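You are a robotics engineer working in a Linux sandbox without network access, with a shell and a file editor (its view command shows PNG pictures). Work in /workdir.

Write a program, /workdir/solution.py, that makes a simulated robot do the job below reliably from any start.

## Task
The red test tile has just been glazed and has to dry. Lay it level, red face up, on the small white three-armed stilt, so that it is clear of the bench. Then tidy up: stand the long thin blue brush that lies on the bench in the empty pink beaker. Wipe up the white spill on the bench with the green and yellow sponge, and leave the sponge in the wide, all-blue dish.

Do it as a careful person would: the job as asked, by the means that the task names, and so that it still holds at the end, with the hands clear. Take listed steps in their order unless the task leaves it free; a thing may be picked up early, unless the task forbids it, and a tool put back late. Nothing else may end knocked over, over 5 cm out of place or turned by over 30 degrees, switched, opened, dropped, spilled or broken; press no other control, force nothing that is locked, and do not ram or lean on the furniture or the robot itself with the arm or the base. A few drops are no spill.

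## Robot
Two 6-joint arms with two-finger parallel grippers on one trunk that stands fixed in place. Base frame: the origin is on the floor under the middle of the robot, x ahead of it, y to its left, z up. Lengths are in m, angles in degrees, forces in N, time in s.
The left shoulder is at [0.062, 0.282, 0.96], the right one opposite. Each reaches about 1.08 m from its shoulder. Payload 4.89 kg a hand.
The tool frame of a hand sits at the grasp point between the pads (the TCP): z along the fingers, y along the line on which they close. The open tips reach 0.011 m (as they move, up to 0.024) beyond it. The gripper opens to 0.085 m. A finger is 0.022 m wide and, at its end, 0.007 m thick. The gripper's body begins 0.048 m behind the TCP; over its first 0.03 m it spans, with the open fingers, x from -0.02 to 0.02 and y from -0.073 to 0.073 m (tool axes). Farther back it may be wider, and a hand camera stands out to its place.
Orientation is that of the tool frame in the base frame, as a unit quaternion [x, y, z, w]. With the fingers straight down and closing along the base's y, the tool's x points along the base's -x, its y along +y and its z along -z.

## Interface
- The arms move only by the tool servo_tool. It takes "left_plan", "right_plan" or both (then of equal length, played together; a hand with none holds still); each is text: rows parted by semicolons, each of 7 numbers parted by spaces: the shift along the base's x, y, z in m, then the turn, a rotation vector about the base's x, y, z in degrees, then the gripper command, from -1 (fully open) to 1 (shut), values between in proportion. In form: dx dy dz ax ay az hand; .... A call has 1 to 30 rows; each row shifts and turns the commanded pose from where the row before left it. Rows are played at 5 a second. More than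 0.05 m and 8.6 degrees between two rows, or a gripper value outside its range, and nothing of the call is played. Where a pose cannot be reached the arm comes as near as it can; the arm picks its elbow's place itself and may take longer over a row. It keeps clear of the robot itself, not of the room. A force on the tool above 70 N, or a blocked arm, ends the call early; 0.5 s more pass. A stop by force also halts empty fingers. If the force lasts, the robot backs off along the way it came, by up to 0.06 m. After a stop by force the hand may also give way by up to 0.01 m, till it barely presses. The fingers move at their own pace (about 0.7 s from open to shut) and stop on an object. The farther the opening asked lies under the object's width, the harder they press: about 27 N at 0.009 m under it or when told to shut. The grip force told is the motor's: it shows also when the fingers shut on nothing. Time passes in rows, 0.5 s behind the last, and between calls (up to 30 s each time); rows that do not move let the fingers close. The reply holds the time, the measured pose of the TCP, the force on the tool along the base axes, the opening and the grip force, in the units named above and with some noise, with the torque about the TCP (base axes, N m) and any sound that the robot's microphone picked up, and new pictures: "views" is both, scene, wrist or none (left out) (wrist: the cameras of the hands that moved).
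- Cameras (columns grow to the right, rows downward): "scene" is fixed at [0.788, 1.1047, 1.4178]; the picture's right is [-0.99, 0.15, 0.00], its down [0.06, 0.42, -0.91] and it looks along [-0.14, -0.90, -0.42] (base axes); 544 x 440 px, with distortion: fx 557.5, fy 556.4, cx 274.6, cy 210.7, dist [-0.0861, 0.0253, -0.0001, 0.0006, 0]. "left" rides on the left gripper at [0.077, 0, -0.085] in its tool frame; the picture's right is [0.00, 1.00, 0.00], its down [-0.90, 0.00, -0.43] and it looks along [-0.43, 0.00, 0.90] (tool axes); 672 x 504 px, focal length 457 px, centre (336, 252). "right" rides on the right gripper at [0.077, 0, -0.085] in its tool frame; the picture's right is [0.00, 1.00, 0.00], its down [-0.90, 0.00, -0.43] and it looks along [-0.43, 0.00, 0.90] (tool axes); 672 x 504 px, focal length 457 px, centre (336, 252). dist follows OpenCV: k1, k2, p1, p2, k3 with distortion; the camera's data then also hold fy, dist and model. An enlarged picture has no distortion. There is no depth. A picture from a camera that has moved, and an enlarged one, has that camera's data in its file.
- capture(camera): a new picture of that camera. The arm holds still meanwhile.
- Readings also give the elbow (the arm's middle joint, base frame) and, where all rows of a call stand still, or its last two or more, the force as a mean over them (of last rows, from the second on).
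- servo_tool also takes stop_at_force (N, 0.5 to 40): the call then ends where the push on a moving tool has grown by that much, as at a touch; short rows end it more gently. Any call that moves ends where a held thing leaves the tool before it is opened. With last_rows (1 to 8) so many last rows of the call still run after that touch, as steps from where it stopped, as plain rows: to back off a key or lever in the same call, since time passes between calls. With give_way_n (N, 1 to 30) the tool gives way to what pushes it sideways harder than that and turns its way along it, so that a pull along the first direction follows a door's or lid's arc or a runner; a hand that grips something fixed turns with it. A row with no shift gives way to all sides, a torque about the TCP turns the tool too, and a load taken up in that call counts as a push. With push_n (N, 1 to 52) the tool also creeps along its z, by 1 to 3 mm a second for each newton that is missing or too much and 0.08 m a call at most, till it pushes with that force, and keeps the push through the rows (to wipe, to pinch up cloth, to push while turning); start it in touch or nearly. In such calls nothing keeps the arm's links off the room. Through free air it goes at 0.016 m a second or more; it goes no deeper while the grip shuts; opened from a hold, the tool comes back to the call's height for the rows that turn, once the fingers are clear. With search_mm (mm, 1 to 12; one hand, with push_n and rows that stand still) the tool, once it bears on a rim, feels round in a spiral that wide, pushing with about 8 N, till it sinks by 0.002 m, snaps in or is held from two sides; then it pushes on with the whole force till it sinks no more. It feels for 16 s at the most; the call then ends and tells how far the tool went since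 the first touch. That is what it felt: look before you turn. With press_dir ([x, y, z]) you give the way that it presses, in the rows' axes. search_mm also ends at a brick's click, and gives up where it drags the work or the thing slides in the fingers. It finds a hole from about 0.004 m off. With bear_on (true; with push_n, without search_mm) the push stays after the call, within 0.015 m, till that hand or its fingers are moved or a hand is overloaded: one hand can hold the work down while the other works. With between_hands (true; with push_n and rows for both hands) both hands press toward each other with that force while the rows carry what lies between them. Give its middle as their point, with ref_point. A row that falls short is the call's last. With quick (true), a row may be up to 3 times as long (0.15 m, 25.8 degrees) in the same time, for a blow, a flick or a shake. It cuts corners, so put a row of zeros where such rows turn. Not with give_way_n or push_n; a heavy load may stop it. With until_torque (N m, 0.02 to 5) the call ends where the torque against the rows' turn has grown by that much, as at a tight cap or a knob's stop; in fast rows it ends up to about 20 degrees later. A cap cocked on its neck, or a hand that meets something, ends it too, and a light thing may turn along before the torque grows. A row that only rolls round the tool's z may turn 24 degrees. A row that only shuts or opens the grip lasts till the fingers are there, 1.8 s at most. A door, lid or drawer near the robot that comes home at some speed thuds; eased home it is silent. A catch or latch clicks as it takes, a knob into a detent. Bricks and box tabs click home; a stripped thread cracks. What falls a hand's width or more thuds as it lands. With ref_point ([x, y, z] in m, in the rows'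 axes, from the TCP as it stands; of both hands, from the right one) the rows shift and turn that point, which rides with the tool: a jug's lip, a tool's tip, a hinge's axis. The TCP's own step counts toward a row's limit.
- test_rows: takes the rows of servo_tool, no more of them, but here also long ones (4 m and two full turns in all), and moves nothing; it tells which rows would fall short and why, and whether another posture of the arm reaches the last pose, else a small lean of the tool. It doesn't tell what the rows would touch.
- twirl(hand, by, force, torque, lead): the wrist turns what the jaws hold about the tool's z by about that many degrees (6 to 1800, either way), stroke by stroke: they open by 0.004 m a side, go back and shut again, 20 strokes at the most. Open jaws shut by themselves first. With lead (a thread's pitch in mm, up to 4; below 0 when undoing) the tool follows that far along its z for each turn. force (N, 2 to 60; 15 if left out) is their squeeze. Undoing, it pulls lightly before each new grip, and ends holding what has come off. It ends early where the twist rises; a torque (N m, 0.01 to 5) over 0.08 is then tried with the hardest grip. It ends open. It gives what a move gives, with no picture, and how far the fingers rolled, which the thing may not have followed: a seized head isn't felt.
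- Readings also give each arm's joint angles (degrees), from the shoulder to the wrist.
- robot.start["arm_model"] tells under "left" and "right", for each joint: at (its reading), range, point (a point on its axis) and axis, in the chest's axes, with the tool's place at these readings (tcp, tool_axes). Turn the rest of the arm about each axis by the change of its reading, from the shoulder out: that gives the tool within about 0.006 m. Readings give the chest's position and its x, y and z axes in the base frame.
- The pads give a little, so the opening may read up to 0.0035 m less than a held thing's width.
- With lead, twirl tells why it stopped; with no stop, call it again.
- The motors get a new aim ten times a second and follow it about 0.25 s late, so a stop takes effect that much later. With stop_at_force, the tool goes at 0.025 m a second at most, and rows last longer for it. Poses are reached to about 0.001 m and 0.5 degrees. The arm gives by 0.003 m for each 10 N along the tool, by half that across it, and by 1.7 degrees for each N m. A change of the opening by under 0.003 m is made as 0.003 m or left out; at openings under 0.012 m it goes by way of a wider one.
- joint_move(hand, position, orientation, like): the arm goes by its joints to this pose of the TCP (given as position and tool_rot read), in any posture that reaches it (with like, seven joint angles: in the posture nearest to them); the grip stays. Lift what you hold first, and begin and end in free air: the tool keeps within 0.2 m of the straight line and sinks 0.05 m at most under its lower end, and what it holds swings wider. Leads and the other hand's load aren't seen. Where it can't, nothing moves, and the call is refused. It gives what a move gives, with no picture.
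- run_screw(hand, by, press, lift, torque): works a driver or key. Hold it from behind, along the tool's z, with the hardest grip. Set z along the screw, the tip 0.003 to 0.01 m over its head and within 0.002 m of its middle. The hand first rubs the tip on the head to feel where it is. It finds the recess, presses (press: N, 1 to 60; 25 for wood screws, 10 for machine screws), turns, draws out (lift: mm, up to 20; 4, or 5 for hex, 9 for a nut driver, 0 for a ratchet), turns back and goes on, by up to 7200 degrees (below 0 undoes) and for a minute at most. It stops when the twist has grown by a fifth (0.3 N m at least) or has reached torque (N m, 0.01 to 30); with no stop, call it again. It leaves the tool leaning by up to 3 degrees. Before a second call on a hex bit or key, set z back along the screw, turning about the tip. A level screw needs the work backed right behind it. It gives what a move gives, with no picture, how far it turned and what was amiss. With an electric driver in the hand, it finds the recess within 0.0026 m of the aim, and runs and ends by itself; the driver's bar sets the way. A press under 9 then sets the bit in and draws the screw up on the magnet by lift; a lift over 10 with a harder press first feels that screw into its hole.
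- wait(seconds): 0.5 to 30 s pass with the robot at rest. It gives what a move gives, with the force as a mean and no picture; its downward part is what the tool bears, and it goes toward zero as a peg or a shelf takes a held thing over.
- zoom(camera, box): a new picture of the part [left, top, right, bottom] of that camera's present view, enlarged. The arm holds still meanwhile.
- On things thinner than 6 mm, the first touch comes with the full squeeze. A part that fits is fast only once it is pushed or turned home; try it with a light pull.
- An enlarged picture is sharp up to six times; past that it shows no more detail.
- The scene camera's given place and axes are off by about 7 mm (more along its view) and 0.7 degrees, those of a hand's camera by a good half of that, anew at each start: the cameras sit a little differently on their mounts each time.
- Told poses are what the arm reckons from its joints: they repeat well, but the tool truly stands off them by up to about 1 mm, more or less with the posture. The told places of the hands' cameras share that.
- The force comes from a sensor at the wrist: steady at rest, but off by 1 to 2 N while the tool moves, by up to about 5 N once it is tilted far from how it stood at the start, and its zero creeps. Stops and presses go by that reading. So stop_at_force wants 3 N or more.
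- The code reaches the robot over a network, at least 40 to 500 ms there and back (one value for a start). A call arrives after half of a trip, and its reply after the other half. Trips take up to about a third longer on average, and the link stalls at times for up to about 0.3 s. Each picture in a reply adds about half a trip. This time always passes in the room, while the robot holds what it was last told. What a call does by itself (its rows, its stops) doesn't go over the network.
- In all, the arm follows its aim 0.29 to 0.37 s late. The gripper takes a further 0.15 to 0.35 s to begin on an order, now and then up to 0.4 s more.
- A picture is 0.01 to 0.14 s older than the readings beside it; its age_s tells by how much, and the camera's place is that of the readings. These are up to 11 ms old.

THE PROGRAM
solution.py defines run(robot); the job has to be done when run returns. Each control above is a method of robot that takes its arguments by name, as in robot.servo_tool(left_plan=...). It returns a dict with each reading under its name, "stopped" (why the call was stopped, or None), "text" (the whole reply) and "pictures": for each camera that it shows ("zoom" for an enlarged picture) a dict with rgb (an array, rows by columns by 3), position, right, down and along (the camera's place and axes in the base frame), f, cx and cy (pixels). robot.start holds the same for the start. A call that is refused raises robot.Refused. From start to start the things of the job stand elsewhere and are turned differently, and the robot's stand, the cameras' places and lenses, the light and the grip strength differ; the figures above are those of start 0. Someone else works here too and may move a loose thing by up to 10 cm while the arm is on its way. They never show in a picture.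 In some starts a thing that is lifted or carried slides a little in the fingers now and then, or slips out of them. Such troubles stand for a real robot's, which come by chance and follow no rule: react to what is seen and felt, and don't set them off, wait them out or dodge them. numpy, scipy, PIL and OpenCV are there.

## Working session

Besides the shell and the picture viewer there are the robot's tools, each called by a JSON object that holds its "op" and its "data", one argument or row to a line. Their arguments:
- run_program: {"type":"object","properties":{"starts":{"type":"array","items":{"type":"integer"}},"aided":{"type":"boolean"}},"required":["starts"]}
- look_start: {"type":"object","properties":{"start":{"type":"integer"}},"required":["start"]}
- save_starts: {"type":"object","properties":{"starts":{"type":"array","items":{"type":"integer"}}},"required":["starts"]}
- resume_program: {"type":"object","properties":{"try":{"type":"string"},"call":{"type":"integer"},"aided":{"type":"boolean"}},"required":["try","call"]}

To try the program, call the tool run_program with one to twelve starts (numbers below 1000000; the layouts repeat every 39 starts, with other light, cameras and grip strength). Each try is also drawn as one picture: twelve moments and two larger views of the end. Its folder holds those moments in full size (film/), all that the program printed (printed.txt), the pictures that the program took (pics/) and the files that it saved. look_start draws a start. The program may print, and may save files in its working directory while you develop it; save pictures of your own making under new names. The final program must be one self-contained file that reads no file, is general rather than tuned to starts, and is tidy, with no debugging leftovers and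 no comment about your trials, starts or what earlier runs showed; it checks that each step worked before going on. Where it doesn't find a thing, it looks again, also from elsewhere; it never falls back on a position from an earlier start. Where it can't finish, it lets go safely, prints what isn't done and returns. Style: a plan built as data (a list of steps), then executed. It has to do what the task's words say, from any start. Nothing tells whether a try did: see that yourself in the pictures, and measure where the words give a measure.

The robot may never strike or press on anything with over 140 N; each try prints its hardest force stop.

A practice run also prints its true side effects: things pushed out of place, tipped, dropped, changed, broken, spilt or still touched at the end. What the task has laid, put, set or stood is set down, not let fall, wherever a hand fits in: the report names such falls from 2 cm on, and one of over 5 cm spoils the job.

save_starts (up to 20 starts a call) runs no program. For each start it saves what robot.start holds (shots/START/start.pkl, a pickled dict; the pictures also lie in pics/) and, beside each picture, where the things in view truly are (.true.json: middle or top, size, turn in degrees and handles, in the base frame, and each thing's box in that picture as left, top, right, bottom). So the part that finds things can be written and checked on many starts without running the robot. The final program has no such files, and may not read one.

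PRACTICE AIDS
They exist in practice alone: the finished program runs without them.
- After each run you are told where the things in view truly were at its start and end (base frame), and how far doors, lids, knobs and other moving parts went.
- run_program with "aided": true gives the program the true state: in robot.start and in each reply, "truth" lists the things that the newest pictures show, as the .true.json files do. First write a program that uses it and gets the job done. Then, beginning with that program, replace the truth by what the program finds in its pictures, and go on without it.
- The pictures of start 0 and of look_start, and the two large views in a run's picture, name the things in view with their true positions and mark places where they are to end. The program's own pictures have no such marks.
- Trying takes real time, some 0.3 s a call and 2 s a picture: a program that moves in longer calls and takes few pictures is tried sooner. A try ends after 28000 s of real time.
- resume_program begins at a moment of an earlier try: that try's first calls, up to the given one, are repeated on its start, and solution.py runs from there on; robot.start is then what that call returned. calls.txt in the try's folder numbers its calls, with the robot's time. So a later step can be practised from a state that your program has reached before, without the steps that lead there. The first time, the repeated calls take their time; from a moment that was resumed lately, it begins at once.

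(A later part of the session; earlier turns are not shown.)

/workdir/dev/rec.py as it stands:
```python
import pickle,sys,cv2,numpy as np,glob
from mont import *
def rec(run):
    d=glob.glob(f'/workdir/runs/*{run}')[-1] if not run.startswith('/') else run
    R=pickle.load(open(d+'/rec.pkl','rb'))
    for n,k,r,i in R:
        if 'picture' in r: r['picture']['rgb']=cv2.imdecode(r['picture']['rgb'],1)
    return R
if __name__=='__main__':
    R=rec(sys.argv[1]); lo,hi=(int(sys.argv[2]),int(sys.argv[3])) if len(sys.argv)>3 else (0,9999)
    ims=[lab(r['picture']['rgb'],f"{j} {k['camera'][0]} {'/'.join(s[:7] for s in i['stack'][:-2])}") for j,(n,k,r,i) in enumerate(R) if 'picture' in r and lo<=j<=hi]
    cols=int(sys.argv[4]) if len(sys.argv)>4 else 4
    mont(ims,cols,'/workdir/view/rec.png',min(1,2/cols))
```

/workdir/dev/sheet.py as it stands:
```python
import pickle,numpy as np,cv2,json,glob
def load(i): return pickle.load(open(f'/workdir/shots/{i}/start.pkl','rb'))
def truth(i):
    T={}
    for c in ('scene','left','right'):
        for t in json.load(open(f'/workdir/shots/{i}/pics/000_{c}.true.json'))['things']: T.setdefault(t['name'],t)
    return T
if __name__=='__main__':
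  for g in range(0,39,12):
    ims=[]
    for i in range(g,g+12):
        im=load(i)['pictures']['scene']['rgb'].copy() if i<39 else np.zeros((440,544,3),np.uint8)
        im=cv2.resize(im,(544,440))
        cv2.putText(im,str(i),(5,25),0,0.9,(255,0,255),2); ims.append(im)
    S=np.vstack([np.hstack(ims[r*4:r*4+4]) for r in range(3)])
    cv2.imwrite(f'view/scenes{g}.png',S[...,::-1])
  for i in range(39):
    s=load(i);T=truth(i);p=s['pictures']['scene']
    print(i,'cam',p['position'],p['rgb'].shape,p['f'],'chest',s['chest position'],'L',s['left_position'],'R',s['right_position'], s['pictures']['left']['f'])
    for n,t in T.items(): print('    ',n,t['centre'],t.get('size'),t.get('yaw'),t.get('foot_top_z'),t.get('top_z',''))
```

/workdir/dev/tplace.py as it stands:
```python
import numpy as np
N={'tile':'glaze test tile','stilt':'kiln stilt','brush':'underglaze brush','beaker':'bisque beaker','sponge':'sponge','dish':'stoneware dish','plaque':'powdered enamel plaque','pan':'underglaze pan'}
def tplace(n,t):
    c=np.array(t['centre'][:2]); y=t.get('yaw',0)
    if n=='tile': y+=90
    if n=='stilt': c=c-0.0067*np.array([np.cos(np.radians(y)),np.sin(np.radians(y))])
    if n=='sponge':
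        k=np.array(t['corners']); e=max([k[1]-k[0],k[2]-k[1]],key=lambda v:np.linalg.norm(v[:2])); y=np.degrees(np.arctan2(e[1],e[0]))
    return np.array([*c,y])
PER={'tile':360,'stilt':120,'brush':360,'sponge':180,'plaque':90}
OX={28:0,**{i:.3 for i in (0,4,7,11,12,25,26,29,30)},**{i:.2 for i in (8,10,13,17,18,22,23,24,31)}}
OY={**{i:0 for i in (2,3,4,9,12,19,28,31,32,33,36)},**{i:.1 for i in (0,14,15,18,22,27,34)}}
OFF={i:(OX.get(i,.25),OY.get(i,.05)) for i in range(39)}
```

```bash
cd /workdir/dev; cat parts/60_worker.py
```

```text
# ---------------------------------------------------------------- the work

JOB_THINGS = ("tile", "stilt", "brush", "beaker", "sponge", "dish", "spill")
BYSTANDERS = ("pan", "plaque")


def around(place, reach):
    return np.repeat(place[:2], 2) + reach * np.array([-1, 1, -1, 1])


def disc(place, radius, cell, height=0.0):
    """Points that fill a level disc round a place."""
    span = np.arange(-radius, radius + cell / 2, cell)
    points = grid(span + place[0], span + place[1], (BENCH + height,))
    return points[apart(points, place) <= radius]


def some(points, count=17):
    return points[np.linspace(0, len(points) - 1, count).astype(int)]


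class Worker:
    def __init__(self, robot):
        self.robot, self.world = robot, World()
        self.arms = self.left, self.right = Arm(robot, "left"), Arm(robot, "right")
        self.finished, self.last_seen = set(), np.zeros(3)
        self.stain, self.whiteness = None, None

    # ---- getting about

    def go(self, arm, pose):
        if travel_cost(arm.pose, pose) > 0.002:
            for via in self.world.route(arm.linkage, arm.pose, pose, arm.front, bool(arm.load)):
                arm.move(via)

    def park(self, arm):
        self.go(arm, np.array([0.38, 0.47 * arm.linkage.side, 1.25, 0, 0, 0]))

    def travel(self, arm, pose):
        """Take one hand to a pose, with the other out of its way."""
        self.park(self.right if arm is self.left else self.left)
        self.go(arm, pose)

    # ---- looking

    def get_bearings(self):
        """Calibrate the hand cameras and find the extruder, which tells where all fittings are."""
        for arm, y in ((self.left, 0.14), (self.right, -0.14)):
            pictures = [self.robot.start["pictures"][arm.name]]
            self.travel(arm, np.array([0.48, y, 1.24, 0, 0, 0]))
            arm.mount_error = mount_error(pictures + [arm.picture()], arm.frame)
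        shape = SHAPES["extruder"]
        for arm, y, yaw in ((self.right, -0.13, 0), (self.right, -0.3, 15), (self.left, 0.05, -15)):
            self.travel(arm, np.array([0.5, y, 1.22, yaw, 15, 0]))
            place, score = find(shape, arm.view(), (0.5, 1.3, -0.5, 0.2), seeds=4)
            if score > shape.enough:
                break
        else:
            raise Trouble("the bench's machines are not to be seen")
        for _ in range(2):
            ahead = min(place[0] - 0.24, self.right.pose[0] + 0.16)
            self.travel(self.right, np.array([ahead, place[1], 1.14, 0, 15, 0]))
            closer, score = find(shape, self.right.view(), around(place, 0.3), seeds=4)
            place = closer if score > shape.enough else place
        self.world.anchor = place

    def view_of(self, points, reach, arms=None, **options):
        """A view of some points, by that one of the arms which can see them best."""
        arms = arms or [arm for arm in self.arms if arm.load] or self.arms
        options = [(*best_viewpoint(self.world, arm, some(points), reach, **options), arm) for arm in arms]
        pose, _, arm = max(options, key=lambda option: option[1])
        if pose is None:
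            raise Trouble("no hand can get a view")
        self.travel(arm, pose)
        return arm.view()

    def view_from_near(self, arm, points, near, **options):
        """A view by an arm that stays close to the pose that it is to work from."""
        level = arm.load and arm.load.name != "brush"
        attitudes = near[3:] + grid((0, -20, 20), (0,) if level else (0, -15, 15, -30, 30, -45, 45), (0,))
        return self.view_of(points, 0.2, [arm], near=near, attitudes=attitudes, **options)

    def outline_of(self, name):
        """The points that a camera has to see to find a thing."""
        return located(self.world.frame(name), np.vstack([probe.less for probe in SHAPES[name].probes]))

    def spot(self, view, name, area):
        """Note where a thing is if it shows in a view, even in part; tells whether it does."""
        shape, view = SHAPES[name], view.lowered(self.world.seat(name)[1])
        place, score = find(shape, view, area)
        near, fit = refit(shape, view, self.world.places[name])
        share = view.match(shape.probes, bench_frame(near))[1]
        if fit > shape.enough * max(share, 0.55) and not score > max(fit, shape.enough):
            place = near
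        elif score <= shape.enough:
            return False
        self.world.places[name] = place
        return True

    def survey(self, wanted, everywhere=False):
        """Look over the bench patch by patch, and then again from elsewhere, till all wanted is found."""
        x0, x1, y0, y1 = self.world.area
        patches = grid(np.linspace(x0, x1, 5)[1::2], np.linspace(y0, y1, 9)[1::2], (0,))
        order = patches[:, 1] + 0.1 * patches[:, 0] if everywhere else apart(patches, self.last_seen)
        eyes = [[] for _ in patches]
        scores = {name: SHAPES[name].enough for name in (*wanted, *BYSTANDERS) if name not in self.world.places}
        for index in np.tile(np.argsort(order), 3):
            if all(name in self.world.places for name in wanted) and (all(eyes) or not everywhere):
                return
            points = disc(patches[index], 0.17, 0.04, 0.01)
            view = self.view_of(points[distance(points, self.world.fittings()) > 0.005], 0.42, unlike=eyes[index])
            eyes[index].append(view.eye)
            for name in scores:
                place, score = find(SHAPES[name], view, self.world.area)
                if score > scores[name]:
                    self.world.places[name], scores[name] = place, score
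        missing = [name for name in wanted if name not in self.world.places]
        if missing:
            raise Trouble(f"the {' and the '.join(missing)} can't be found")

    def look_over(self):
        if self.world.anchor is None:
            self.get_bearings()
        self.survey(JOB_THINGS, everywhere=True)

    def forget(self, name):
        self.last_seen = self.world.places.pop(name)

    def locate(self, name, view, arm=None):
        """Bring a thing's place up to date from a view, else from round about; tells how far it was off."""
        before = self.world.places[name]
        area, unseen, eyes = around(before, 0.22), disc(before, 0.13, 0.03), [view.eye]
        for other in set(self.world.places) - self.finished - {name, "spill"}:
            if apart(self.world.places[other], before) < 0.2:
                self.spot(view, other, area)
        while not self.spot(view, name, area):
            if len(eyes) > 3:
                self.forget(name)
                raise Trouble(f"the {name} is no longer where it was")
            if arm and arm.load:
                view = self.view_from_near(arm, unseen, arm.pose, subject=name, unlike=eyes)
            else:
                view = self.view_of(unseen, 0.33, subject=name, unlike=eyes)
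            eyes.append(view.eye)
        print("locate", name, len(eyes), (self.world.places[name] - before).round(4))
        return float(apart(self.world.places[name], before)) if len(eyes) == 1 else np.inf

    def look_at(self, name, reach=0.25):
        view = self.view_of(self.outline_of(name), reach, subject=name)
        self.locate(name, view)
        return view

    # ---- taking hold

    def hold(self, name, bases):
        """The arm that holds a thing in such a way that it can take it to each of the bases."""
        for _ in range(6):
            for arm in self.arms:
                if arm.load and arm.load.name == name:
                    return arm
            missing = [thing for thing in (name, *bases) if thing not in self.world.places]
            if missing:
                self.survey(missing)
            choice = best_grip(self.world, self.arms, name, [goal_at(base, self.world.places[base]) for base in bases])
            if choice:
                self.pick(name, *choice)
            elif max([self.recheck(thing) for thing in (name, bases[-1])]) < 0.005:
                self.bring_closer(name, (0.6, self.world.places[bases[-1]][1] / 3))
        raise Trouble(f"no good grip on the {name} was found")

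    def recheck(self, name):
        return self.locate(name, self.view_of(self.outline_of(name), 0.25, subject=name))

    def bring_closer(self, name, near):
        """Get a thing to an open place that both arms reach: lifted there, or else drawn out."""
        goal = goal_at("bench", open_place(self.world, name, near))
        choice = best_grip(self.world, self.arms, name, [goal])
        if choice:
            if self.pick(name, *choice):
                self.lower(choice[0], goal)
        elif name == "sponge":
            self.drag(name)
        else:
            raise Trouble(f"the {name} is out of reach")

    def drag(self, name):
        arm, start, end = best_drag(self.world, self.arms, name)
        self.park(self.right if arm is self.left else self.left)
        arm.set_opening(0)
        self.go(arm, shifted(start, 0.025 * UP))
        if arm.touch(shifted(start, -0.016 * UP), stride=0.003):
            arm.move(shifted(end, (arm.pose[2] - end[2] - 0.001) * UP), stride=0.008)
            self.world.places[name] = self.world.places[name] + (*(end - start)[:2], 0)
        arm.move(shifted(arm.pose, 0.035 * UP))
        self.park(arm)
        arm.set_opening(OPEN)
        self.recheck(name)

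    def pick(self, name, arm, grip):
        """Grip a thing and lift it; False if it turns out to lie elsewhere, so that the grip is to be chosen anew."""
        handling = grip.handling
        pose, room = room_to_grip(self.world, arm, name, grip)
        arm.set_opening(OPEN)
        for close in (False, True):
            hover = backed(pose, grip.standoff)
            if close:
                arm.set_opening(handling.approach)
                self.travel(arm, hover)
            view = arm.view() if close else self.view_from_near(arm, self.outline_of(name), hover, subject=name)
            moved, earlier = self.locate(name, view), pose
            pose, room = room_to_grip(self.world, arm, name, grip)
            if moved > 0.015 or abs(pose[3] - earlier[3]) > 12 or room < LEAST_ROOM - 0.002:
                return False
        arm.move(backed(pose, grip.standoff))
        self.reach_down(arm, pose, name)
        arm.set_opening(handling.asked)
        arm.load = Load(name, np.linalg.inv(arm.frame) @ self.world.frame(name), handling.width)
        self.forget(name)
        if not arm.holding or abs(arm.width - handling.width) > (0.012 if handling.asked else 0.0045):
            arm.load = None
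            raise Trouble(f"the fingers missed the {name}")
        arm.move(shifted(arm.pose, 0.025 * UP), stride=0.005)
        self.check_load(arm)
        return True

    def reach_down(self, arm, pose, name):
        """Bring the open fingers round a thing; for a thin one, they feel for the bench first."""
        tips = located(hand_frame(pose), tip_corners(arm.opening))[:, 2].min() - BENCH
        thin = tips < 0.008
        stop = shifted(pose, (0.004 - tips) * UP) if thin else pose
        if arm.touch(stop, stride=0.004):
            if arm.pose[2] > max(pose[2], stop[2]) + 0.003:
                raise Trouble(f"the fingers met something on their way to the {name}")
            pose = shifted(arm.pose, max(tips, 0.001) * UP) if thin else arm.pose
        elif thin and arm.touch(shifted(pose, -(tips + 0.003) * UP), stride=0.001):
            print("felt", name, round(arm.pose[2] + tips - pose[2], 4), arm.force)
            pose[2] = np.clip(arm.pose[2] + tips, pose[2] - 0.0015, pose[2] + 0.002)
        arm.move(pose, stride=0.003)

    def check_load(self, arm):
        """Make sure that the load is still held, and see how it sits in the fingers now."""
        load, view = arm.load, arm.view(of_load=True)
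        if not arm.holding:
            raise Trouble(f"the {load.name} has slipped out")
        shape, held = SHAPES[load.name], arm.frame @ load.frame
        pads = arm.frame @ frame(origin=(0, 0, tip_reach(arm.width) - 0.004))
        seen, score = fit_in_space(shape, [view], held, pads, (0.002, 0, 0.002, 0, 3, 0))
        before, share = view.match(shape.probes, held[None])
        print("load", load.name, arm.width, arm.squeeze, before.round(2), share.round(2), round(score, 2), (pose_of(np.linalg.inv(pads) @ seen @ np.linalg.inv(held) @ pads @ hand_frame(np.zeros(6)))[[0, 2, 4]] * (1000, 1000, 1)).round(1))

    # ---- putting down

    def pose_for(self, arm, goal):
        poses, room = room_to_put(self.world, arm, arm.load, goal)
        if room.max() < LEAST_ROOM - 0.002:
            raise Trouble(f"the {arm.load.name} can't be put down as it is held")
        merit = np.minimum(room, AMPLE_ROOM) - 0.02 * travel_cost(poses, arm.pose)
        return poses[np.argmax(merit - (room < min(room.max(), 0.012)))]

    def put(self, name, base):
        """Take a thing to its base, which is looked at once more just before it is set down."""
        arm = self.hold(name, [base])
        for _ in range(4):
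            goal = goal_at(base, self.world.places[base])
            hover = shifted(self.pose_for(arm, goal), goal.hover * UP)
            if self.locate(base, self.view_from_near(arm, self.outline_of(base), hover, subject=base), arm) < 0.02:
                return self.lower(arm, goal_at(base, self.world.places[base]))
        raise Trouble(f"the {base} is not seen in the same place twice")

    def lower(self, arm, goal):
        """Set the load down by touch, let go and draw back."""
        name = arm.load.name
        self.travel(arm, shifted(self.pose_for(arm, goal), goal.hover * UP))
        self.check_load(arm)
        pose = self.pose_for(arm, goal)
        arm.move(shifted(pose, goal.hover * UP))
        blocked = arm.touch(shifted(pose, 0.01 * UP), stride=0.005)
        met = blocked or arm.touch(shifted(pose, -0.004 * UP), force=3, stride=0.001)
        print("lower", name, blocked, met, round(arm.pose[2] - pose[2], 4), arm.force)
        if blocked or (not met and goal.base == "stilt"):
            arm.move(shifted(pose, goal.hover * UP), stride=0.01)
            raise Trouble(f"the {name} did not come down on the {goal.base} as it should")
        place = place_of(arm.frame @ arm.load.frame)
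        arm.set_opening(0.075 if name == "sponge" else min(arm.width + 0.022, OPEN))
        arm.load, self.world.places[name] = None, place
        if goal.base == "beaker":
            self.world.places[name], self.world.bodies[name] = self.world.places["beaker"], STANDING_BRUSH
        arm.move(backed(arm.pose, goal.retreat), stride=0.012)
        arm.set_opening(OPEN)

    def free_hands(self):
        """After trouble: draw the hands back, set down what they still hold, and open them."""
        for arm in self.arms:
            arm.read(self.robot.wait(seconds=0.5))
            if arm.holding:
                arm.glide(shifted(arm.pose, 0.02 * UP), 0.005)
                self.lower(arm, goal_at("bench", open_place(self.world, arm.load.name, arm.pose)))
            else:
                if arm.load:
                    self.last_seen, arm.load = arm.pose, None
                arm.set_opening(min(arm.width + 0.02, OPEN))
                if arm.pose[2] < BENCH + 0.1:
                    arm.glide(backed(arm.pose, 0.05), 0.01)
                arm.set_opening(OPEN)

    # ---- wiping

    def see_stain(self):
        """Look at the whole of the spill's place, and note the points that are white."""
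        unseen = disc(self.world.places["spill"], 0.075, 0.002)
        unseen = unseen[distance(unseen, self.world.solids(("spill", "bench"))) > 0.01]
        count, stain, eyes = len(unseen), [], []
        while len(unseen) > 0.03 * count and len(eyes) < 4:
            loaded = [arm for arm in self.arms if arm.load]
            view = (self.view_from_near(loaded[0], unseen, loaded[0].pose, unlike=eyes) if loaded
                    else self.view_of(unseen, 0.28, unlike=eyes))
            eyes.append(view.eye)
            white = np.min([view.sample("white", unseen + 0.0015 * way) for way in circle(1, 0, 4)[1]], 0)
            if self.whiteness is None:
                self.whiteness = np.nanpercentile(white, 85)
            stain.append(unseen[white > 0.55 * self.whiteness])
            unseen = unseen[np.isnan(white)]
        self.stain = np.vstack(stain)
        print("stain", len(self.stain), len(unseen), count, len(eyes), self.whiteness)

    def wipe(self, name, base):
        """Press the sponge on the bench and take it to and fro over what is still white."""
        if self.stain is None:
            self.see_stain()
        arm = self.hold(name, [base, "dish"])
        for overshoot in (0.02, 0.01, 0.0):
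            way, room = wiping_way(self.world, arm, self.stain, overshoot)
            if room > LEAST_ROOM:
                break
        else:
            raise Trouble("there is no room to wipe")
        self.travel(arm, shifted(way[0], 0.02 * UP))
        self.check_load(arm)
        arm.touch(shifted(way[0], -0.006 * UP), force=6)
        sunk = arm.pose[2] - way[0, 2]
        print("wipe", round(sunk, 4), arm.force, len(way))
        for pose in way[1:]:
            arm.move(shifted(pose, sunk * UP), stride=0.012)
        arm.move(shifted(arm.pose, 0.03 * UP), stride=0.008)

    # ---- checking the results

    def rests_level(self, name, base):
        """Seen from two sides, the tile is level, clear of the bench and over the stilt's middle."""
        views = [self.look_at(name, 0.18)]
        views.append(self.view_of(self.outline_of(name), 0.18, subject=name, unlike=[views[0].eye]))
        guess = self.world.frame(name)
        seen, score = fit_in_space(SHAPES[name], views, guess, guess, (0.002, 0.002, 0.002, 2, 2, 2))
        height, off = seen[2, 3] - BENCH, apart(seen[:3, 3], self.world.places[base])
        tilt = np.degrees(np.arccos(min(seen[2, 2], 1)))
        print("level", round(score, 2), round(height, 4), round(off, 4), round(tilt, 1))
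        return score > 0.4 and height > STILT_HEIGHT / 2 and tilt < 6 and off < 0.012

    def stands_in(self, name, base):
        """Seen from above, the blue handle shows in the mouth of the beaker."""
        view = self.view_of(self.outline_of(base), 0.25, subject=base)
        self.locate(base, view)
        mouth = disc(self.world.places[base], BEAKER_RADIUS - 0.005, 0.001, BEAKER_HEIGHT)
        blue = np.sum(view.sample("blue", mouth) > 0.3)
        print("blue", blue)
        if blue > 40:
            return True
        self.world.bodies[name] = BODIES[name]
        self.forget(name)
        return False

    def is_clean(self, name, base):
        self.see_stain()
        return len(self.stain) < 5

    def lies_in(self, name, base):
        view = self.look_at(name)
        self.spot(view, base, around(self.world.places[base], 0.2))
        print("in dish", apart(self.world.places[name], self.world.places[base]))
        return apart(self.world.places[name], self.world.places[base]) < 0.02


# ---------------------------------------------------------------- the plan

@dataclass
class Step:
    aim: str
    action: callable
    check: callable
    things: tuple
    attempts: int = 5


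PLAN = [
    Step("lay the tile level on the stilt", Worker.put, Worker.rests_level, ("tile", "stilt")),
    Step("stand the brush in the beaker", Worker.put, Worker.stands_in, ("brush", "beaker")),
    Step("wipe up the spill", Worker.wipe, Worker.is_clean, ("sponge", "spill")),
    Step("leave the sponge in the dish", Worker.put, Worker.lies_in, ("sponge", "dish")),
]


def attempt(action, *arguments):
    """Run an action; gives whether it went without trouble, and its result."""
    try:
        return True, action(*arguments)
    except Trouble as trouble:
        print(f"Trouble: {trouble}.")
        return False, None


def carry_out(worker, step):
    """Work at a step till its check confirms it; tells whether it did."""
    worker.finished -= set(step.things)
    for _ in range(step.attempts):
        smooth, _ = attempt(step.action, worker, *step.things)
        if smooth:
            smooth, confirmed = attempt(step.check, worker, *step.things)
            if confirmed:
                return True
        if not smooth:
            attempt(worker.free_hands)
    attempt(worker.free_hands)
    return False


def run(robot):
    worker = Worker(robot)
    attempt(worker.look_over)
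    done = {}
    for step in PLAN:
        done[step.aim] = carry_out(worker, step)
        if done[step.aim] and step.action is Worker.put:
            worker.finished |= set(step.things)
    for arm in worker.arms:
        attempt(worker.park, arm)
    print(done)
```

```bash
cd /workdir/dev; ls; cat layouts.py | head -60; for f in exp_*.py; do echo "== $f"; wc -l $f; done; ls /workdir /workdir/runs 2>/dev/null | head -80
```

```text
base.py
build.sh
calls.py
debug.py
events.py
exp.sh
exp_a.py
exp_b.py
fing.py
lay.py
layouts.py
m2.py
mont.py
multi.py
offs.py
parts
rec.py
sheet.py
sol.py
t1.py
tab.py
tcal.py
tex.py
tfind.py
tplace.py
tplan.py
tpull.py
tpull2.py
tri.py
tsp.py
vis0.py
LAYOUTS = {0: ([0.99, -0.08, 0.0], {'tile': [0.669, 0.079, -32.0], 'stilt': [0.8381, 0.0137, 128.0], 'brush': [0.853, 0.349, -7.0], 'beaker': [0.732, 0.555, -137.0], 'sponge': [0.947, 0.136, 142.2369], 'dish': [0.89, -0.378, -172.0], 'plaque': [0.714, 0.28, -80.0], 'spill': [0.78, -0.1, 0.0]}), 1: ([0.94, -0.13, 0.0], {'tile': [0.654, 0.121, 189.0], 'stilt': [0.6293, -0.0284, 3.0], 'brush': [0.802, 0.257, 137.0], 'beaker': [0.724, 0.517, -25.0], 'sponge': [0.907, -0.007, 120.8542], 'dish': [0.853, -0.442, 115.0], 'plaque': [0.683, 0.23, -80.0], 'spill': [0.73, -0.15, 0.0]}), 2: ([0.94, -0.18, 0.0], {'tile': [0.887, 0.057, -59.0], 'stilt': [0.8941, -0.07, 64.0], 'brush': [0.865, 0.2, -141.0], 'beaker': [0.683, 0.444, 134.0], 'sponge': [0.717, -0.026, -98.3103], 'dish': [0.863, -0.42, -90.0], 'spill': [0.73, -0.2, 0.0]}), 3: ([0.94, -0.18, 0.0], {'tile': [0.645, -0.042, 8.0], 'stilt': [0.8165, 0.0025, -77.0], 'brush': [0.755, 0.117, -81.0], 'beaker': [0.616, 0.478, -90.0], 'sponge': [0.876, 0.155, -114.2858], 'dish': [0.845, -0.433, 43.0], 'plaque': [0.652, 0.18, -80.0], 'pan': [0.682, -0.38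, -90.0], 'spill': [0.73, -0.2, 0.0]}), 4: ([0.99, -0.18, 0.0], {'tile': [0.749, -0.075, 217.0], 'stilt': [0.675, 0.0239, -26.0], 'brush': [0.887, 0.161, -162.0], 'beaker': [0.919, 0.459, -156.0], 'sponge': [0.903, -0.106, -169.0662], 'dish': [0.918, -0.302, 94.0], 'plaque': [0.749, 0.18, -80.0], 'spill': [0.78, -0.2, 0.0]}), 5: ([0.94, -0.13, 0.0], {'tile': [0.68, 0.113, 79.0], 'stilt': [0.5855, -0.022, 48.0], 'brush': [0.791, 0.334, -14.0], 'beaker': [0.654, 0.443, 113.0], 'sponge': [0.806, 0.184, -178.7127], 'dish': [0.86, -0.264, -90.0], 'plaque': [0.697, 0.23, -80.0], 'spill': [0.73, -0.15, 0.0]}), 6: ([0.94, -0.13, 0.0], {'tile': [0.646, -0.005, -18.0], 'stilt': [0.7694, 0.1557, -58.0], 'brush': [0.869, 0.083, 85.0], 'beaker': [0.77, 0.503, -98.0], 'sponge': [0.969, 0.009, -173.5892], 'dish': [0.887, -0.28, -164.0], 'plaque': [0.697, 0.23, -80.0], 'spill': [0.73, -0.15, 0.0]}), 7: ([0.99, -0.13, 0.0], {'tile': [0.825, -0.012, -18.0], 'stilt': [0.6204, 0.0348, 67.0], 'brush': [0.86, 0.189, -120.0], 'beaker': [0.918, 0.481, -67.0], 'sponge': [1.025, 0.009, -177.4552], 'dish': [0.849, -0.458, 11.0], 'pan': [0.779, -0.33, -90.0], 'spill': [0.78, -0.15, 0.0]}), 8: ([0.89, -0.13, 0.0], {'tile': [0.602, 0.046, 95.0], 'stilt': [0.8302, 0.1175, 55.0], 'brush': [0.802, 0.258, -54.0], 'beaker': [0.721, 0.419, -137.0], 'sponge': [0.833, 0.001, 174.8636], 'dish': [0.802, -0.442, -159.0], 'plaque': [0.623, 0.23, -80.0], 'spill': [0.68, -0.15, 0.0]}), 9: ([0.94, -0.18, 0.0], {'tile': [0.587, -0.109, 227.0], 'stilt': [0.636, 0.0183, 90.0], 'brush': [0.783, 0.13, 66.0], 'beaker': [0.726, 0.394, 89.0], 'sponge': [0.829, -0.097, -123.1579], 'dish': [0.85, -0.418, -150.0], 'plaque': [0.676, 0.18, -80.0], 'spill': [0.73, -0.2, 0.0]}), 10: ([0.89, -0.13, 0.0], {'tile': [0.588, 0.113, 1.0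], 'stilt': [0.6574, 0.2941, -162.0], 'brush': [0.775, 0.265, -57.0], 'beaker': [0.544, 0.515, 60.0], 'sponge': [0.842, 0.111, 98.3103], 'dish': [0.791, -0.391, -129.0], 'plaque': [0.58, 0.256, -80.0], 'spill': [0.68, -0.15, 0.0]}), 11: ([0.99, -0.13, 0.0], {'tile': [0.749, 0.097, -7.0], 'stilt': [0.9168, 0.0856, -80.0], 'brush': [0.832, 0.192, 94.0], 'beaker': [0.672, 0.514, -61.0], 'sponge': [0.728, -0.014, 112.2759], 'dish': [0.994, -0.282, 166.0], 'plaque': [0.7, 0.23, -80.0], 'spill': [0.78, -0.15, 0.0]}), 12: ([0.99, -0.18, 0.0], {'tile': [0.785, -0.08, 83.0], 'stilt': [0.7076, -0.0113, 169.0], 'brush': [0.97, 0.139, -92.0], 'beaker': [0.809, 0.404, 95.0], 'sponge': [0.86, 0.078, -178.0908], 'dish': [0.878, -0.417, -71.0], 'spill': [0.78, -0.2, 0.0]}), 13: ([0.89, -0.13, 0.0], {'tile': [0.72, -0.049, 265.0], 'stilt': [0.5562, -0.0033, -44.0], 'brush': [0.673, 0.069, 178.0], 'beaker': [0.762, 0.247, 19.0], 'sponge': [0.909, 0.0, 174.2257], 'dish': [0.792, -0.37, -90.0], 'plaque': [0.632, 0.23, -80.0], 'spill': [0.68, -0.15, 0.0]}), 14: ([0.94, -0.08, 0.0], {'tile': [0.593, 0.235, 180.0], 'stilt': [0.6595, -0.0085, 103.0], 'brush': [0.78, 0.221, -57.0], 'beaker': [0.733, 0.478, -26.0], 'sponge': [0.982, 0.056, 130.0497], 'dish': [0.984, -0.232, -11.0], 'plaque': [0.665, 0.28, -80.0], 'pan': [0.695, -0.28, -90.0], 'spill': [0.73, -0.1, 0.0]}), 15: ([0.94, -0.08, 0.0], {'tile': [0.792, 0.125, -10.0], 'stilt': [0.5927, 0.0608, -173.0], 'brush': [0.831, 0.299, 86.0], 'beaker': [0.605, 0.46, -94.0], 'sponge': [0.695, 0.132, 99.6734], 'dish': [0.842, -0.364, 142.0], 'plaque': [0.663, 0.28, -80.0], 'spill': [0.73, -0.1, 0.0]}), 16: ([0.94, -0.13, 0.0], {'tile': [0.663, -0.057, 48.0], 'stilt': [0.8639, 0.2747, 52.0], 'brush': [0.844, 0.138, -63.0], 'beaker': [0.798, 0.426, -1.0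], 'sponge': [0.895, -0.034, -113.1142], 'dish': [0.846, -0.36, -151.0], 'spill': [0.73, -0.15, 0.0]}), 17: ([0.89, -0.13, 0.0], {'tile': [0.756, -0.033, 249.0], 'stilt': [0.6018, -0.0077, 136.0], 'brush': [0.834, 0.17, -99.0], 'beaker': [0.625, 0.427, 159.0], 'sponge': [0.68, 0.12, 144.5366], 'dish': [0.811, -0.462, -88.0], 'plaque': [0.647, 0.23, -80.0], 'pan': [0.677, -0.33, -90.0], 'spill': [0.68, -0.15, 0.0]}), 18: ([0.89, -0.08, 0.0], {'tile': [0.624, 0.006, 225.0], 'stilt': [0.5392, 0.1977, 30.0], 'brush': [0.764, 0.17, 123.0], 'beaker': [0.616, 0.498, 90.0], 'sponge': [0.93, 0.055, 110.8545], 'dish': [0.8, -0.34, -7.0], 'pan': [0.646, -0.28, -90.0], 'spill': [0.68, -0.1, 0.0]}), 19: ([0.94, -0.18, 0.0], {'tile': [0.844, -0.068, 47.0], 'stilt': [0.6284, 0.0688, -120.0], 'brush': [0.921, 0.219, -162.0], 'beaker': [0.694, 0.349, 19.0], 'sponge': [1.038, -0.044, 152.8649], 'dish': [0.98, -0.326, -176.0], 'plaque': [0.705, 0.18, -80.0], 'spill': [0.73, -0.2, 0.0]}), 20: ([0.94, -0.13, 0.0], {'tile': [0.682, 0.029, 100.0], 'stilt': [0.6264, 0.2938, 10.0], 'brush': [0.796, 0.144, -3.0], 'beaker': [0.735, 0.417, -167.0], 'sponge': [0.882, 0.03, 97.679], 'dish': [0.835, -0.308, -2.0], 'plaque': [0.68, 0.23, -80.0], 'spill': [0.73, -0.15, 0.0]}), 21: ([0.94, -0.13, 0.0], {'tile': [0.702, 0.088, 190.0], 'stilt': [0.6134, 0.172, 163.0], 'brush': [0.872, 0.307, 10.0], 'beaker': [0.773, 0.408, 101.0], 'sponge': [0.939, -0.013, -160.56], 'dish': [0.851, -0.37, -90.0], 'spill': [0.73, -0.15, 0.0]}), 22: ([0.89, -0.08, 0.0], {'tile': [0.54, 0.165, 237.0], 'stilt': [0.6439, 0.039, -116.0], 'brush': [0.809, 0.256, -94.0], 'beaker': [0.666, 0.555, 167.0], 'sponge': [0.842, 0.087, -112.2759], 'dish': [0.828, -0.237, -14.0], 'spill': [0.68, -0.1, 0.0]}), 23: ([0.89, -0.13, 0.0], {'tile':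 [0.562, 0.156, 27.0], 'stilt': [0.5534, -0.02, 9.0], 'brush': [0.724, 0.163, 175.0], 'beaker': [0.685, 0.43, -169.0], 'sponge': [0.905, -0.005, -174.2257], 'dish': [0.752, -0.46, 174.0], 'plaque': [0.616, 0.23, -80.0], 'pan': [0.646, -0.33, -90.0], 'spill': [0.68, -0.15, 0.0]}), 24: ([0.89, -0.13, 0.0], {'tile': [0.773, 0.111, 130.0], 'stilt': [0.5654, 0.0629, -144.0], 'brush': [0.699, 0.085, 90.0], 'beaker': [0.68, 0.401, -29.0], 'sponge': [0.819, -0.018, -116.5651], 'dish': [0.767, -0.461, 5.0], 'spill': [0.68, -0.15, 0.0]}), 25: ([0.99, -0.13, 0.0], {'tile': [0.733, 0.036, 80.0], 'stilt': [0.6442, 0.3431, -65.0], 'brush': [0.877, 0.188, -86.0], 'beaker': [0.83, 0.454, 172.0], 'sponge': [1.007, 0.011, 99.6734], 'dish': [0.895, -0.383, -79.0], 'spill': [0.78, -0.15, 0.0]}), 26: ([0.99, -0.13, 0.0], {'tile': [0.648, -0.055, 41.0], 'stilt': [0.8904, 0.2262, -67.0], 'brush': [0.82, 0.009, 49.0], 'beaker': [0.917, 0.469, -165.0], 'sponge': [1.0, 0.017, 165.8089], 'dish': [0.854, -0.454, 8.0], 'spill': [0.78, -0.15, 0.0]}), 27: ([0.94, -0.08, 0.0], {'tile': [0.659, 0.106, 156.0], 'stilt': [0.8127, 0.3012, -178.0], 'brush': [0.916, 0.269, 75.0], 'beaker': [0.727, 0.402, 58.0], 'sponge': [1.027, 0.073, -131.8452], 'dish': [0.834, -0.326, -89.0], 'plaque': [0.689, 0.28, -80.0], 'pan': [0.719, -0.28, -90.0], 'spill': [0.73, -0.1, 0.0]}), 28: ([0.69, -0.18, 0.0], {'tile': [0.415, -0.012, -69.0], 'stilt': [0.3425, 0.0645, 77.0], 'brush': [0.548, 0.124, 69.0], 'beaker': [0.452, 0.448, 86.0], 'sponge': [0.852, -0.023, -149.1458], 'dish': [0.62, -0.34, 5.0], 'plaque': [0.45, 0.18, -80.0], 'pan': [0.48, -0.38, -90.0], 'spill': [0.48, -0.2, 0.0]}), 29: ([0.99, -0.13, 0.0], {'tile': [0.699, 0.149, 29.0], 'stilt': [0.6303, 0.0059, 130.0], 'brush': [0.88, 0.203, 112.0], 'beaker': [0.826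, 0.433, 136.0], 'sponge': [0.924, -0.011, 172.9542], 'dish': [0.87, -0.37, -90.0], 'plaque': [0.71, 0.23, -80.0], 'spill': [0.78, -0.15, 0.0]}), 30: ([0.99, -0.13, 0.0], {'tile': [0.644, 0.111, -35.0], 'stilt': [0.7538, -0.0341, -61.0], 'brush': [0.892, 0.176, -128.0], 'beaker': [0.857, 0.454, -169.0], 'sponge': [0.846, -0.028, 97.0458], 'dish': [0.974, -0.284, 111.0], 'pan': [0.772, -0.33, -90.0], 'spill': [0.78, -0.15, 0.0]}), 31: ([0.89, -0.18, 0.0], {'tile': [0.683, -0.082, 223.0], 'stilt': [0.533, 0.0446, 53.0], 'brush': [0.751, 0.256, 116.0], 'beaker': [0.556, 0.449, -124.0], 'sponge': [0.827, -0.085, -122.2756], 'dish': [0.794, -0.476, -99.0], 'plaque': [0.612, 0.18, -80.0], 'spill': [0.68, -0.2, 0.0]}), 32: ([0.94, -0.18, 0.0], {'tile': [0.68, -0.003, 116.0], 'stilt': [0.7221, 0.1676, 139.0], 'brush': [0.829, 0.198, -53.0], 'beaker': [0.657, 0.389, 99.0], 'sponge': [0.899, 0.01, 91.2873], 'dish': [0.814, -0.48, -89.0], 'plaque': [0.63, 0.206, -80.0], 'pan': [0.66, -0.354, -90.0], 'spill': [0.73, -0.2, 0.0]}), 33: ([0.94, -0.18, 0.0], {'tile': [0.654, -0.073, 109.0], 'stilt': [0.8362, 0.2632, -129.0], 'brush': [0.638, 0.049, 178.0], 'beaker': [0.754, 0.452, 156.0], 'sponge': [0.899, -0.044, -126.8699], 'dish': [0.838, -0.456, -73.0], 'plaque': [0.657, 0.18, -80.0], 'spill': [0.73, -0.2, 0.0]}), 34: ([0.94, -0.08, 0.0], {'tile': [0.727, 0.097, 90.0], 'stilt': [0.597, 0.1886, 107.0], 'brush': [0.839, 0.273, 29.0], 'beaker': [0.685, 0.446, 165.0], 'sponge': [0.791, -0.021, -93.8141], 'dish': [0.848, -0.346, -94.0], 'spill': [0.73, -0.1, 0.0]}), 35: ([0.94, -0.13, 0.0], {'tile': [0.683, 0.038, 141.0], 'stilt': [0.5701, 0.1773, 91.0], 'brush': [0.873, 0.029, -25.0], 'beaker': [0.765, 0.478, 25.0], 'sponge': [0.901, 0.158, 170.4333], 'dish': [0.787, -0.425, 5.0], 'pan':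 [0.66, -0.313, -90.0], 'spill': [0.73, -0.15, 0.0]}), 36: ([0.94, -0.18, 0.0], {'tile': [0.691, -0.077, 137.0], 'stilt': [0.782, 0.0454, -127.0], 'brush': [0.851, -0.075, 79.0], 'beaker': [0.666, 0.36, 131.0], 'sponge': [0.883, 0.099, -93.8141], 'dish': [0.844, -0.412, 61.0], 'plaque': [0.668, 0.18, -80.0], 'pan': [0.698, -0.38, -90.0], 'spill': [0.73, -0.2, 0.0]}), 37: ([0.94, -0.13, 0.0], {'tile': [0.765, 0.159, -23.0], 'stilt': [0.6959, 0.0603, 89.0], 'brush': [0.856, 0.001, -78.0], 'beaker': [0.669, 0.331, 33.0], 'sponge': [1.031, 0.015, -156.2974], 'dish': [0.754, -0.456, -81.0], 'plaque': [0.664, 0.23, -80.0], 'pan': [0.694, -0.33, -90.0], 'spill': [0.73, -0.15, 0.0]}), 38: ([0.94, -0.13, 0.0], {'tile': [0.588, 0.078, 232.0], 'stilt': [0.7528, 0.1975, -125.0], 'brush': [0.867, 0.34, -124.0], 'beaker': [0.736, 0.325, -24.0], 'sponge': [0.973, 0.008, 100.9338], 'dish': [0.85, -0.455, 180.0], 'spill': [0.73, -0.15, 0.0]})}
def known(robot):
    T={t['name']:t for t in robot.start['truth']}
    NN={'tile':'glaze test tile','brush':'underglaze brush','beaker':'bisque beaker','sponge':'sponge','dish':'stoneware dish'}
    i=min(LAYOUTS,key=lambda i:sum(apart(LAYOUTS[i][1][n],T[m]['centre']) for n,m in NN.items() if m in T and n in LAYOUTS[i][1]))
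    w=Worker(robot); w.world.anchor=np.array(LAYOUTS[i][0]); w.world.places={k:np.array(v) for k,v in LAYOUTS[i][1].items()}
    print('layout',i)
    return i,w
== exp_a.py
28 exp_a.py
== exp_b.py
28 exp_b.py
/workdir:
dev
pics
runs
shots
solution.py
start0
view

/workdir/runs:
002_start1
004_start28
005_start11
006_start0
006_start11
006_start12
006_start19
006_start2
006_start25
006_start27
006_start28
006_start37
006_start38
006_start4
006_start7
007_start28
008_start4
009_start4
010_start24
010_start4
010_start9
011_start0
011_start12
011_start13
011_start19
011_start21
011_start24
011_start27
011_start28
011_start35
011_start36
011_start38
011_start7
012_start0
012_start28
012_start35
012_start4
012_start9
013_start113
013_start152
013_start35
013_start74
014_start0
014_start113
014_start152
014_start35
014_start39
014_start74
```

```bash
cd /workdir/dev; cat tpull.py tplan.py calls.py events.py; cat $(ls -t exp_*.py | head -1)
```

```text
from tplan import *
for i in (map(int,sys.argv[1:]) if sys.argv[1:] else range(39)):
    w=setup(i); W=w.world; t=time.time()
    W.places['tile']=W.places['stilt']; W.places['brush']=W.places['beaker']; W.bodies['brush']=STANDING_BRUSH
    G=[goal_at(b,W.places[b]) for b in ('spill','dish')]
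    out=f"{i:2d} {(W.places['sponge']-W.anchor).round(3).tolist()}"
    c=best_grip(W,w.arms,'sponge',G)
    if c and i not in(0,35): continue
    goal=goal_at("bench", open_place(W,'sponge',(0.6,W.places['dish'][1]/3))); c=best_grip(W,w.arms,'sponge',[goal])
    out+=' relay' if c else ' -----'
    try:
        a,e,p,q=best_pull(W,w.arms,'sponge'); o,k=OPEN,0
        out+=f" {a.name[0]} {'hook' if o==k else 'pinch'} at {(1000*(p[:2]-W.places['sponge'][:2])).round().tolist()} skew {wrap(p[3]-W.places['sponge'][2],180):.0f} att {p[3:].round().tolist()} shift {(q-p)[:2].round(2).tolist()} room {1000*W.clearance(a.linkage,line(e,p,4),finger_balls(o),('sponge','bench','spill')).min():.0f}"
        b=np.vstack([a.linkage.posture(p[None])[1][0],moved_balls(hand_frame(p),finger_balls(OPEN))]); F=W.fittings()
        D=np.array([distance(b[:,:3],[f])-b[:,3] for f in F]); out+=f" slack {a.linkage.posture(p[None])[0][0]:.0f} "+' '.join(f'{k}:{D[k].argmin()}={1000*D[k].min():.0f}' for k in np.argsort(D.min(1))[:3])
    except Trouble as e: out+=' NONE'
    print(out,'%.1fs'%(time.time()-t))
from sol import *
from sheet import load,truth
from tplace import *
import time,sys
class R:
    def __init__(s,i): s.start=load(i)
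def setup(i):
    w=Worker(R(i)); T=truth(i); off=OFF[i]
    w.world.anchor=np.array([.69+off[0],-.18+off[1],0])
    for n in N:
        if N[n] in T: w.world.places[n]=tplace(n,T[N[n]])
    w.world.places['spill']=w.world.anchor+(-.21,-.02,0)
    for a in w.arms: a.pose=np.array([0.38, 0.47 * a.linkage.side, 1.25, 0, 0, 0])
    return w
if __name__=='__main__':
  for i in (map(int,sys.argv[1:]) if sys.argv[1:] else range(39)):
    w=setup(i); W=w.world; out=f'{i:2d}'; t=time.time()
    for n,bases in (('tile',['stilt']),('brush',['beaker']),('sponge',['spill','dish'])):
        G=[goal_at(b,W.places[b]) for b in bases]
        c=best_grip(W,w.arms,n,G)
        if c:
            a,g=c; p,r=room_to_grip(W,a,n,g); L=Load(n,np.linalg.inv(g.frame),g.handling.width)
            out+=f' | {n[:3]} {a.name[0]} p{p[4]:.0f} r{p[5]:.0f} w{g.handling.width*1000:.0f} {r*1000:.0f}/'+'/'.join('%.0f'%(1000*room_to_put(W,a,L,x)[1].max()) for x in G)
            if n=='brush': out+=' x%.0f y%.0f'%(g.frame[0,3]*1000,pose_of(g.frame)[3])
        else:
            goal=goal_at("bench", open_place(W,n,(0.6,W.places[bases[-1]][1]/3))); c=best_grip(W,w.arms,n,[goal])
            if c: out+=f' | {n[:3]} RELAY {c[0].name[0]} {pose_of(c[1].frame)[[0,4,5]].round(2)} to {goal.frames[0,:2,3].round(2)} {room_to_grip(W,c[0],n,c[1])[1]*1000:.0f}'
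            elif n=='sponge':
                try: a,s,e=best_drag(W,w.arms,n); out+=f' | DRAG {a.name[0]} p{s[4]:.0f} {(e-s)[:2].round(2)}'
                except Trouble as e: out+=' | NODRAG'
            else: out+=f' | {n} NONE'
        W.places[n]=W.places[bases[-1]]
        if n=='brush': W.bodies['brush']=STANDING_BRUSH
    print(out,'%.0fs'%(time.time()-t))
from sol import *
from rec import rec
import sys
R=rec(sys.argv[1]); lo,hi=int(sys.argv[2]),int(sys.argv[3])
for j,(n,k,r,i) in enumerate(R):
    if not lo<=j<=hi or n in('wait',): continue
    if n=='capture':
        t=[x for x in r.get('truth',[]) if len(sys.argv)>4 and sys.argv[4] in x['name']]
        print(j,'capture',k['camera'],[(x['centre'],x.get('yaw')) for x in t]); continue
    a='left' if 'left_plan' in k else 'right'
    f=frame(Rotation.from_quat(r[a+'_tool_rot']).as_matrix(),r[a+'_position'])
    p=pose_of(f)
    print(j,a[0],'/'.join(i['stack'][3:-1])[-42:],k[a+'_plan'].count(';')+1,p[:3].round(4),p[3:].round(0),'F',r[a+'_contact_force'],'w',r[a+'_grip_width'],r[a+'_finger_force'],(r['stopped'] or '')[:0] or ('STOP' if r['stopped'] else ''))
from sol import *
from rec import rec
from tplace import *
import sys,glob,pickle
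for d in sorted(sum([glob.glob(f'/workdir/runs/{b}*') for b in sys.argv[1:]],[])):
    R=pickle.load(open(d+'/rec.pkl','rb')); out=[]; last={}; handled=set()
    for j,(n,k,r,i) in enumerate(R):
        for l in i.get('loads',[]):
            if l: handled.add(l[0])
        if 'drag' in i['stack'] or 'draw_out' in i['stack']: handled.add('sponge')
        if n!='capture': continue
        T={t['name']:t for t in r.get('truth',[])}
        if i.get('load') and N[i['load'][0]] in T and 'check_load' in i['stack']:
            nm=i['load'][0]; c=np.array(T[N[nm]]['centre']); loc=located(np.linalg.inv(i['frame']@i['load'][1]),c[None])[0]-(0,0,{'tile':.0045,'brush':.0035,'sponge':.016}[nm])
            out.append(f"{j}:{nm[:2]}{(loc*1000).round().astype(int).tolist()}".replace(' ',''))
        for nm,m in N.items():
            if m in T:
                c=np.array(T[m]['centre'])
                if nm in last and nm not in handled and np.linalg.norm(c-last[nm])>.004: out.append(f'{j}:MOVED {nm} {(c-last[nm]).round(3)}')
                last[nm]=c
    print(d[-11:],' '.join(out))
def run(robot):
    import os,re
    i,w=known(robot)
    S=int(re.search(r'start(\d+)',os.getcwd()).group(1))//39
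    grips=[g for g in grips_on('sponge')]
    opts=[(min(r,.015)-g.cost,a,g,p) for a in w.arms for g in grips for p,r in [room_to_grip(w.world,a,'sponge',g)] if r>.005]
    _,a,g,p=max(opts,key=lambda o:o[0])
    asked,ahead,way=[(.02,.01,0),(0,.01,0),(.012,0,0),(.012,.012,40)][S]
    p=shifted(p,ahead*bench_frame(w.world.places['sponge'])[:3,0]*np.sign(bench_frame(w.world.places['sponge'])[0,0]))
    print('S',S,a.name,p.round(3))
    a.set_opening(.078)
    w.travel(a,backed(p,g.standoff))
    def at(opening,h):
        q=p.copy(); q[2]+=BENCH+h-located(hand_frame(p),tip_corners(opening))[:,2].min(); return q
    def do(pose,stride=.004,pic=False):
        st=a.glide(pose,stride); print(a.pose.round(3).tolist(),a.width,a.squeeze,a.force,st)
        if pic: a.picture()
        if st: raise Trouble(st)
    try:
        do(at(.06,.002))
        for o in (.06,.05,.04,.03):
            a.set_opening(o); do(at(o-.006,.002))
        a.set_opening(asked); do(at(.02,.001),pic=True)
        p0=a.pose.copy()
        for k in range(1,10): do(shifted(p0,-.009*k*turn(2,way)[:,0]),pic=k%2)
    except Trouble: pass
    a.picture()
    a.set_opening(.06); a.glide(shifted(a.pose,(-.0,0,.05)),.01); a.picture()
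```

```bash
cd /workdir; cd dev; python tplan.py 2>&1 | head -5; cat tpull2.py
```

```text
 0 | til l p10 r0 w50 52/70 | bru l p-10 r0 w7 28/37 x28 y-0 | spo RELAY l [ 0.01 10.    0.  ] to [ 0.7  -0.24] 12 1s
 1 | til l p0 r0 w50 26/70 | bru l p10 r0 w7 35/34 x38 y180 | spo RELAY l [ 0. 20.  0.] to [ 0.65 -0.29] 39 1s
 2 | til l p20 r0 w70 13/29 | bru l p10 r0 w7 66/33 x38 y180 | spo r p0 r0 w46 48/79/11 2s
 3 | til r p0 r0 w70 47/19 | bru l p0 r0 w7 41/26 x36 y-0 | spo r p30 r0 w46 20/60/29 2s
 4 | til r p0 r0 w50 47/70 | bru l p0 r0 w7 50/30 x36 y180 | spo r p10 r0 w46 44/52/40 1s
from tplan import *
import sol
rng=np.random.default_rng(1); orig=sol.rough_holds; H=list(orig(.032))
n=0
while n<40:
    w=setup(int(rng.choice([6,7,19,27,28,37,38,18]))); W=w.world
    W.places['tile']=W.places['stilt']; W.places['brush']=W.places['beaker']; W.bodies['brush']=STANDING_BRUSH
    p=np.array([rng.uniform(.02,.19),rng.uniform(.11,.17),rng.uniform(0,180)])
    W.places['sponge']=W.anchor+p
    pts=located(bench_frame(W.places['sponge']),outline(rectangle(-.045,.045,.03),.003,20)[0]); F=W.fittings()
    if distance(pts,[F[0],F[1],F[12],F[13]]).min()<0: continue
    n+=1; out=f'{p.round(2).tolist()} {W.anchor[:2].tolist()}'
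    for k in (0,1):
        sol.rough_holds=lambda top:[H[k]]
        try:
            a,(e,q,r),(o,_)=sol.best_pull(W,w.arms,'sponge'); out+=f" | {a.name[0]} {q[3:].round().tolist()} room {1000*W.clearance(a.linkage,line(e,q,4),finger_balls(o),('sponge','bench','spill')).min():.0f}"
        except Trouble: out+=' | NONE'
    print(out)
```

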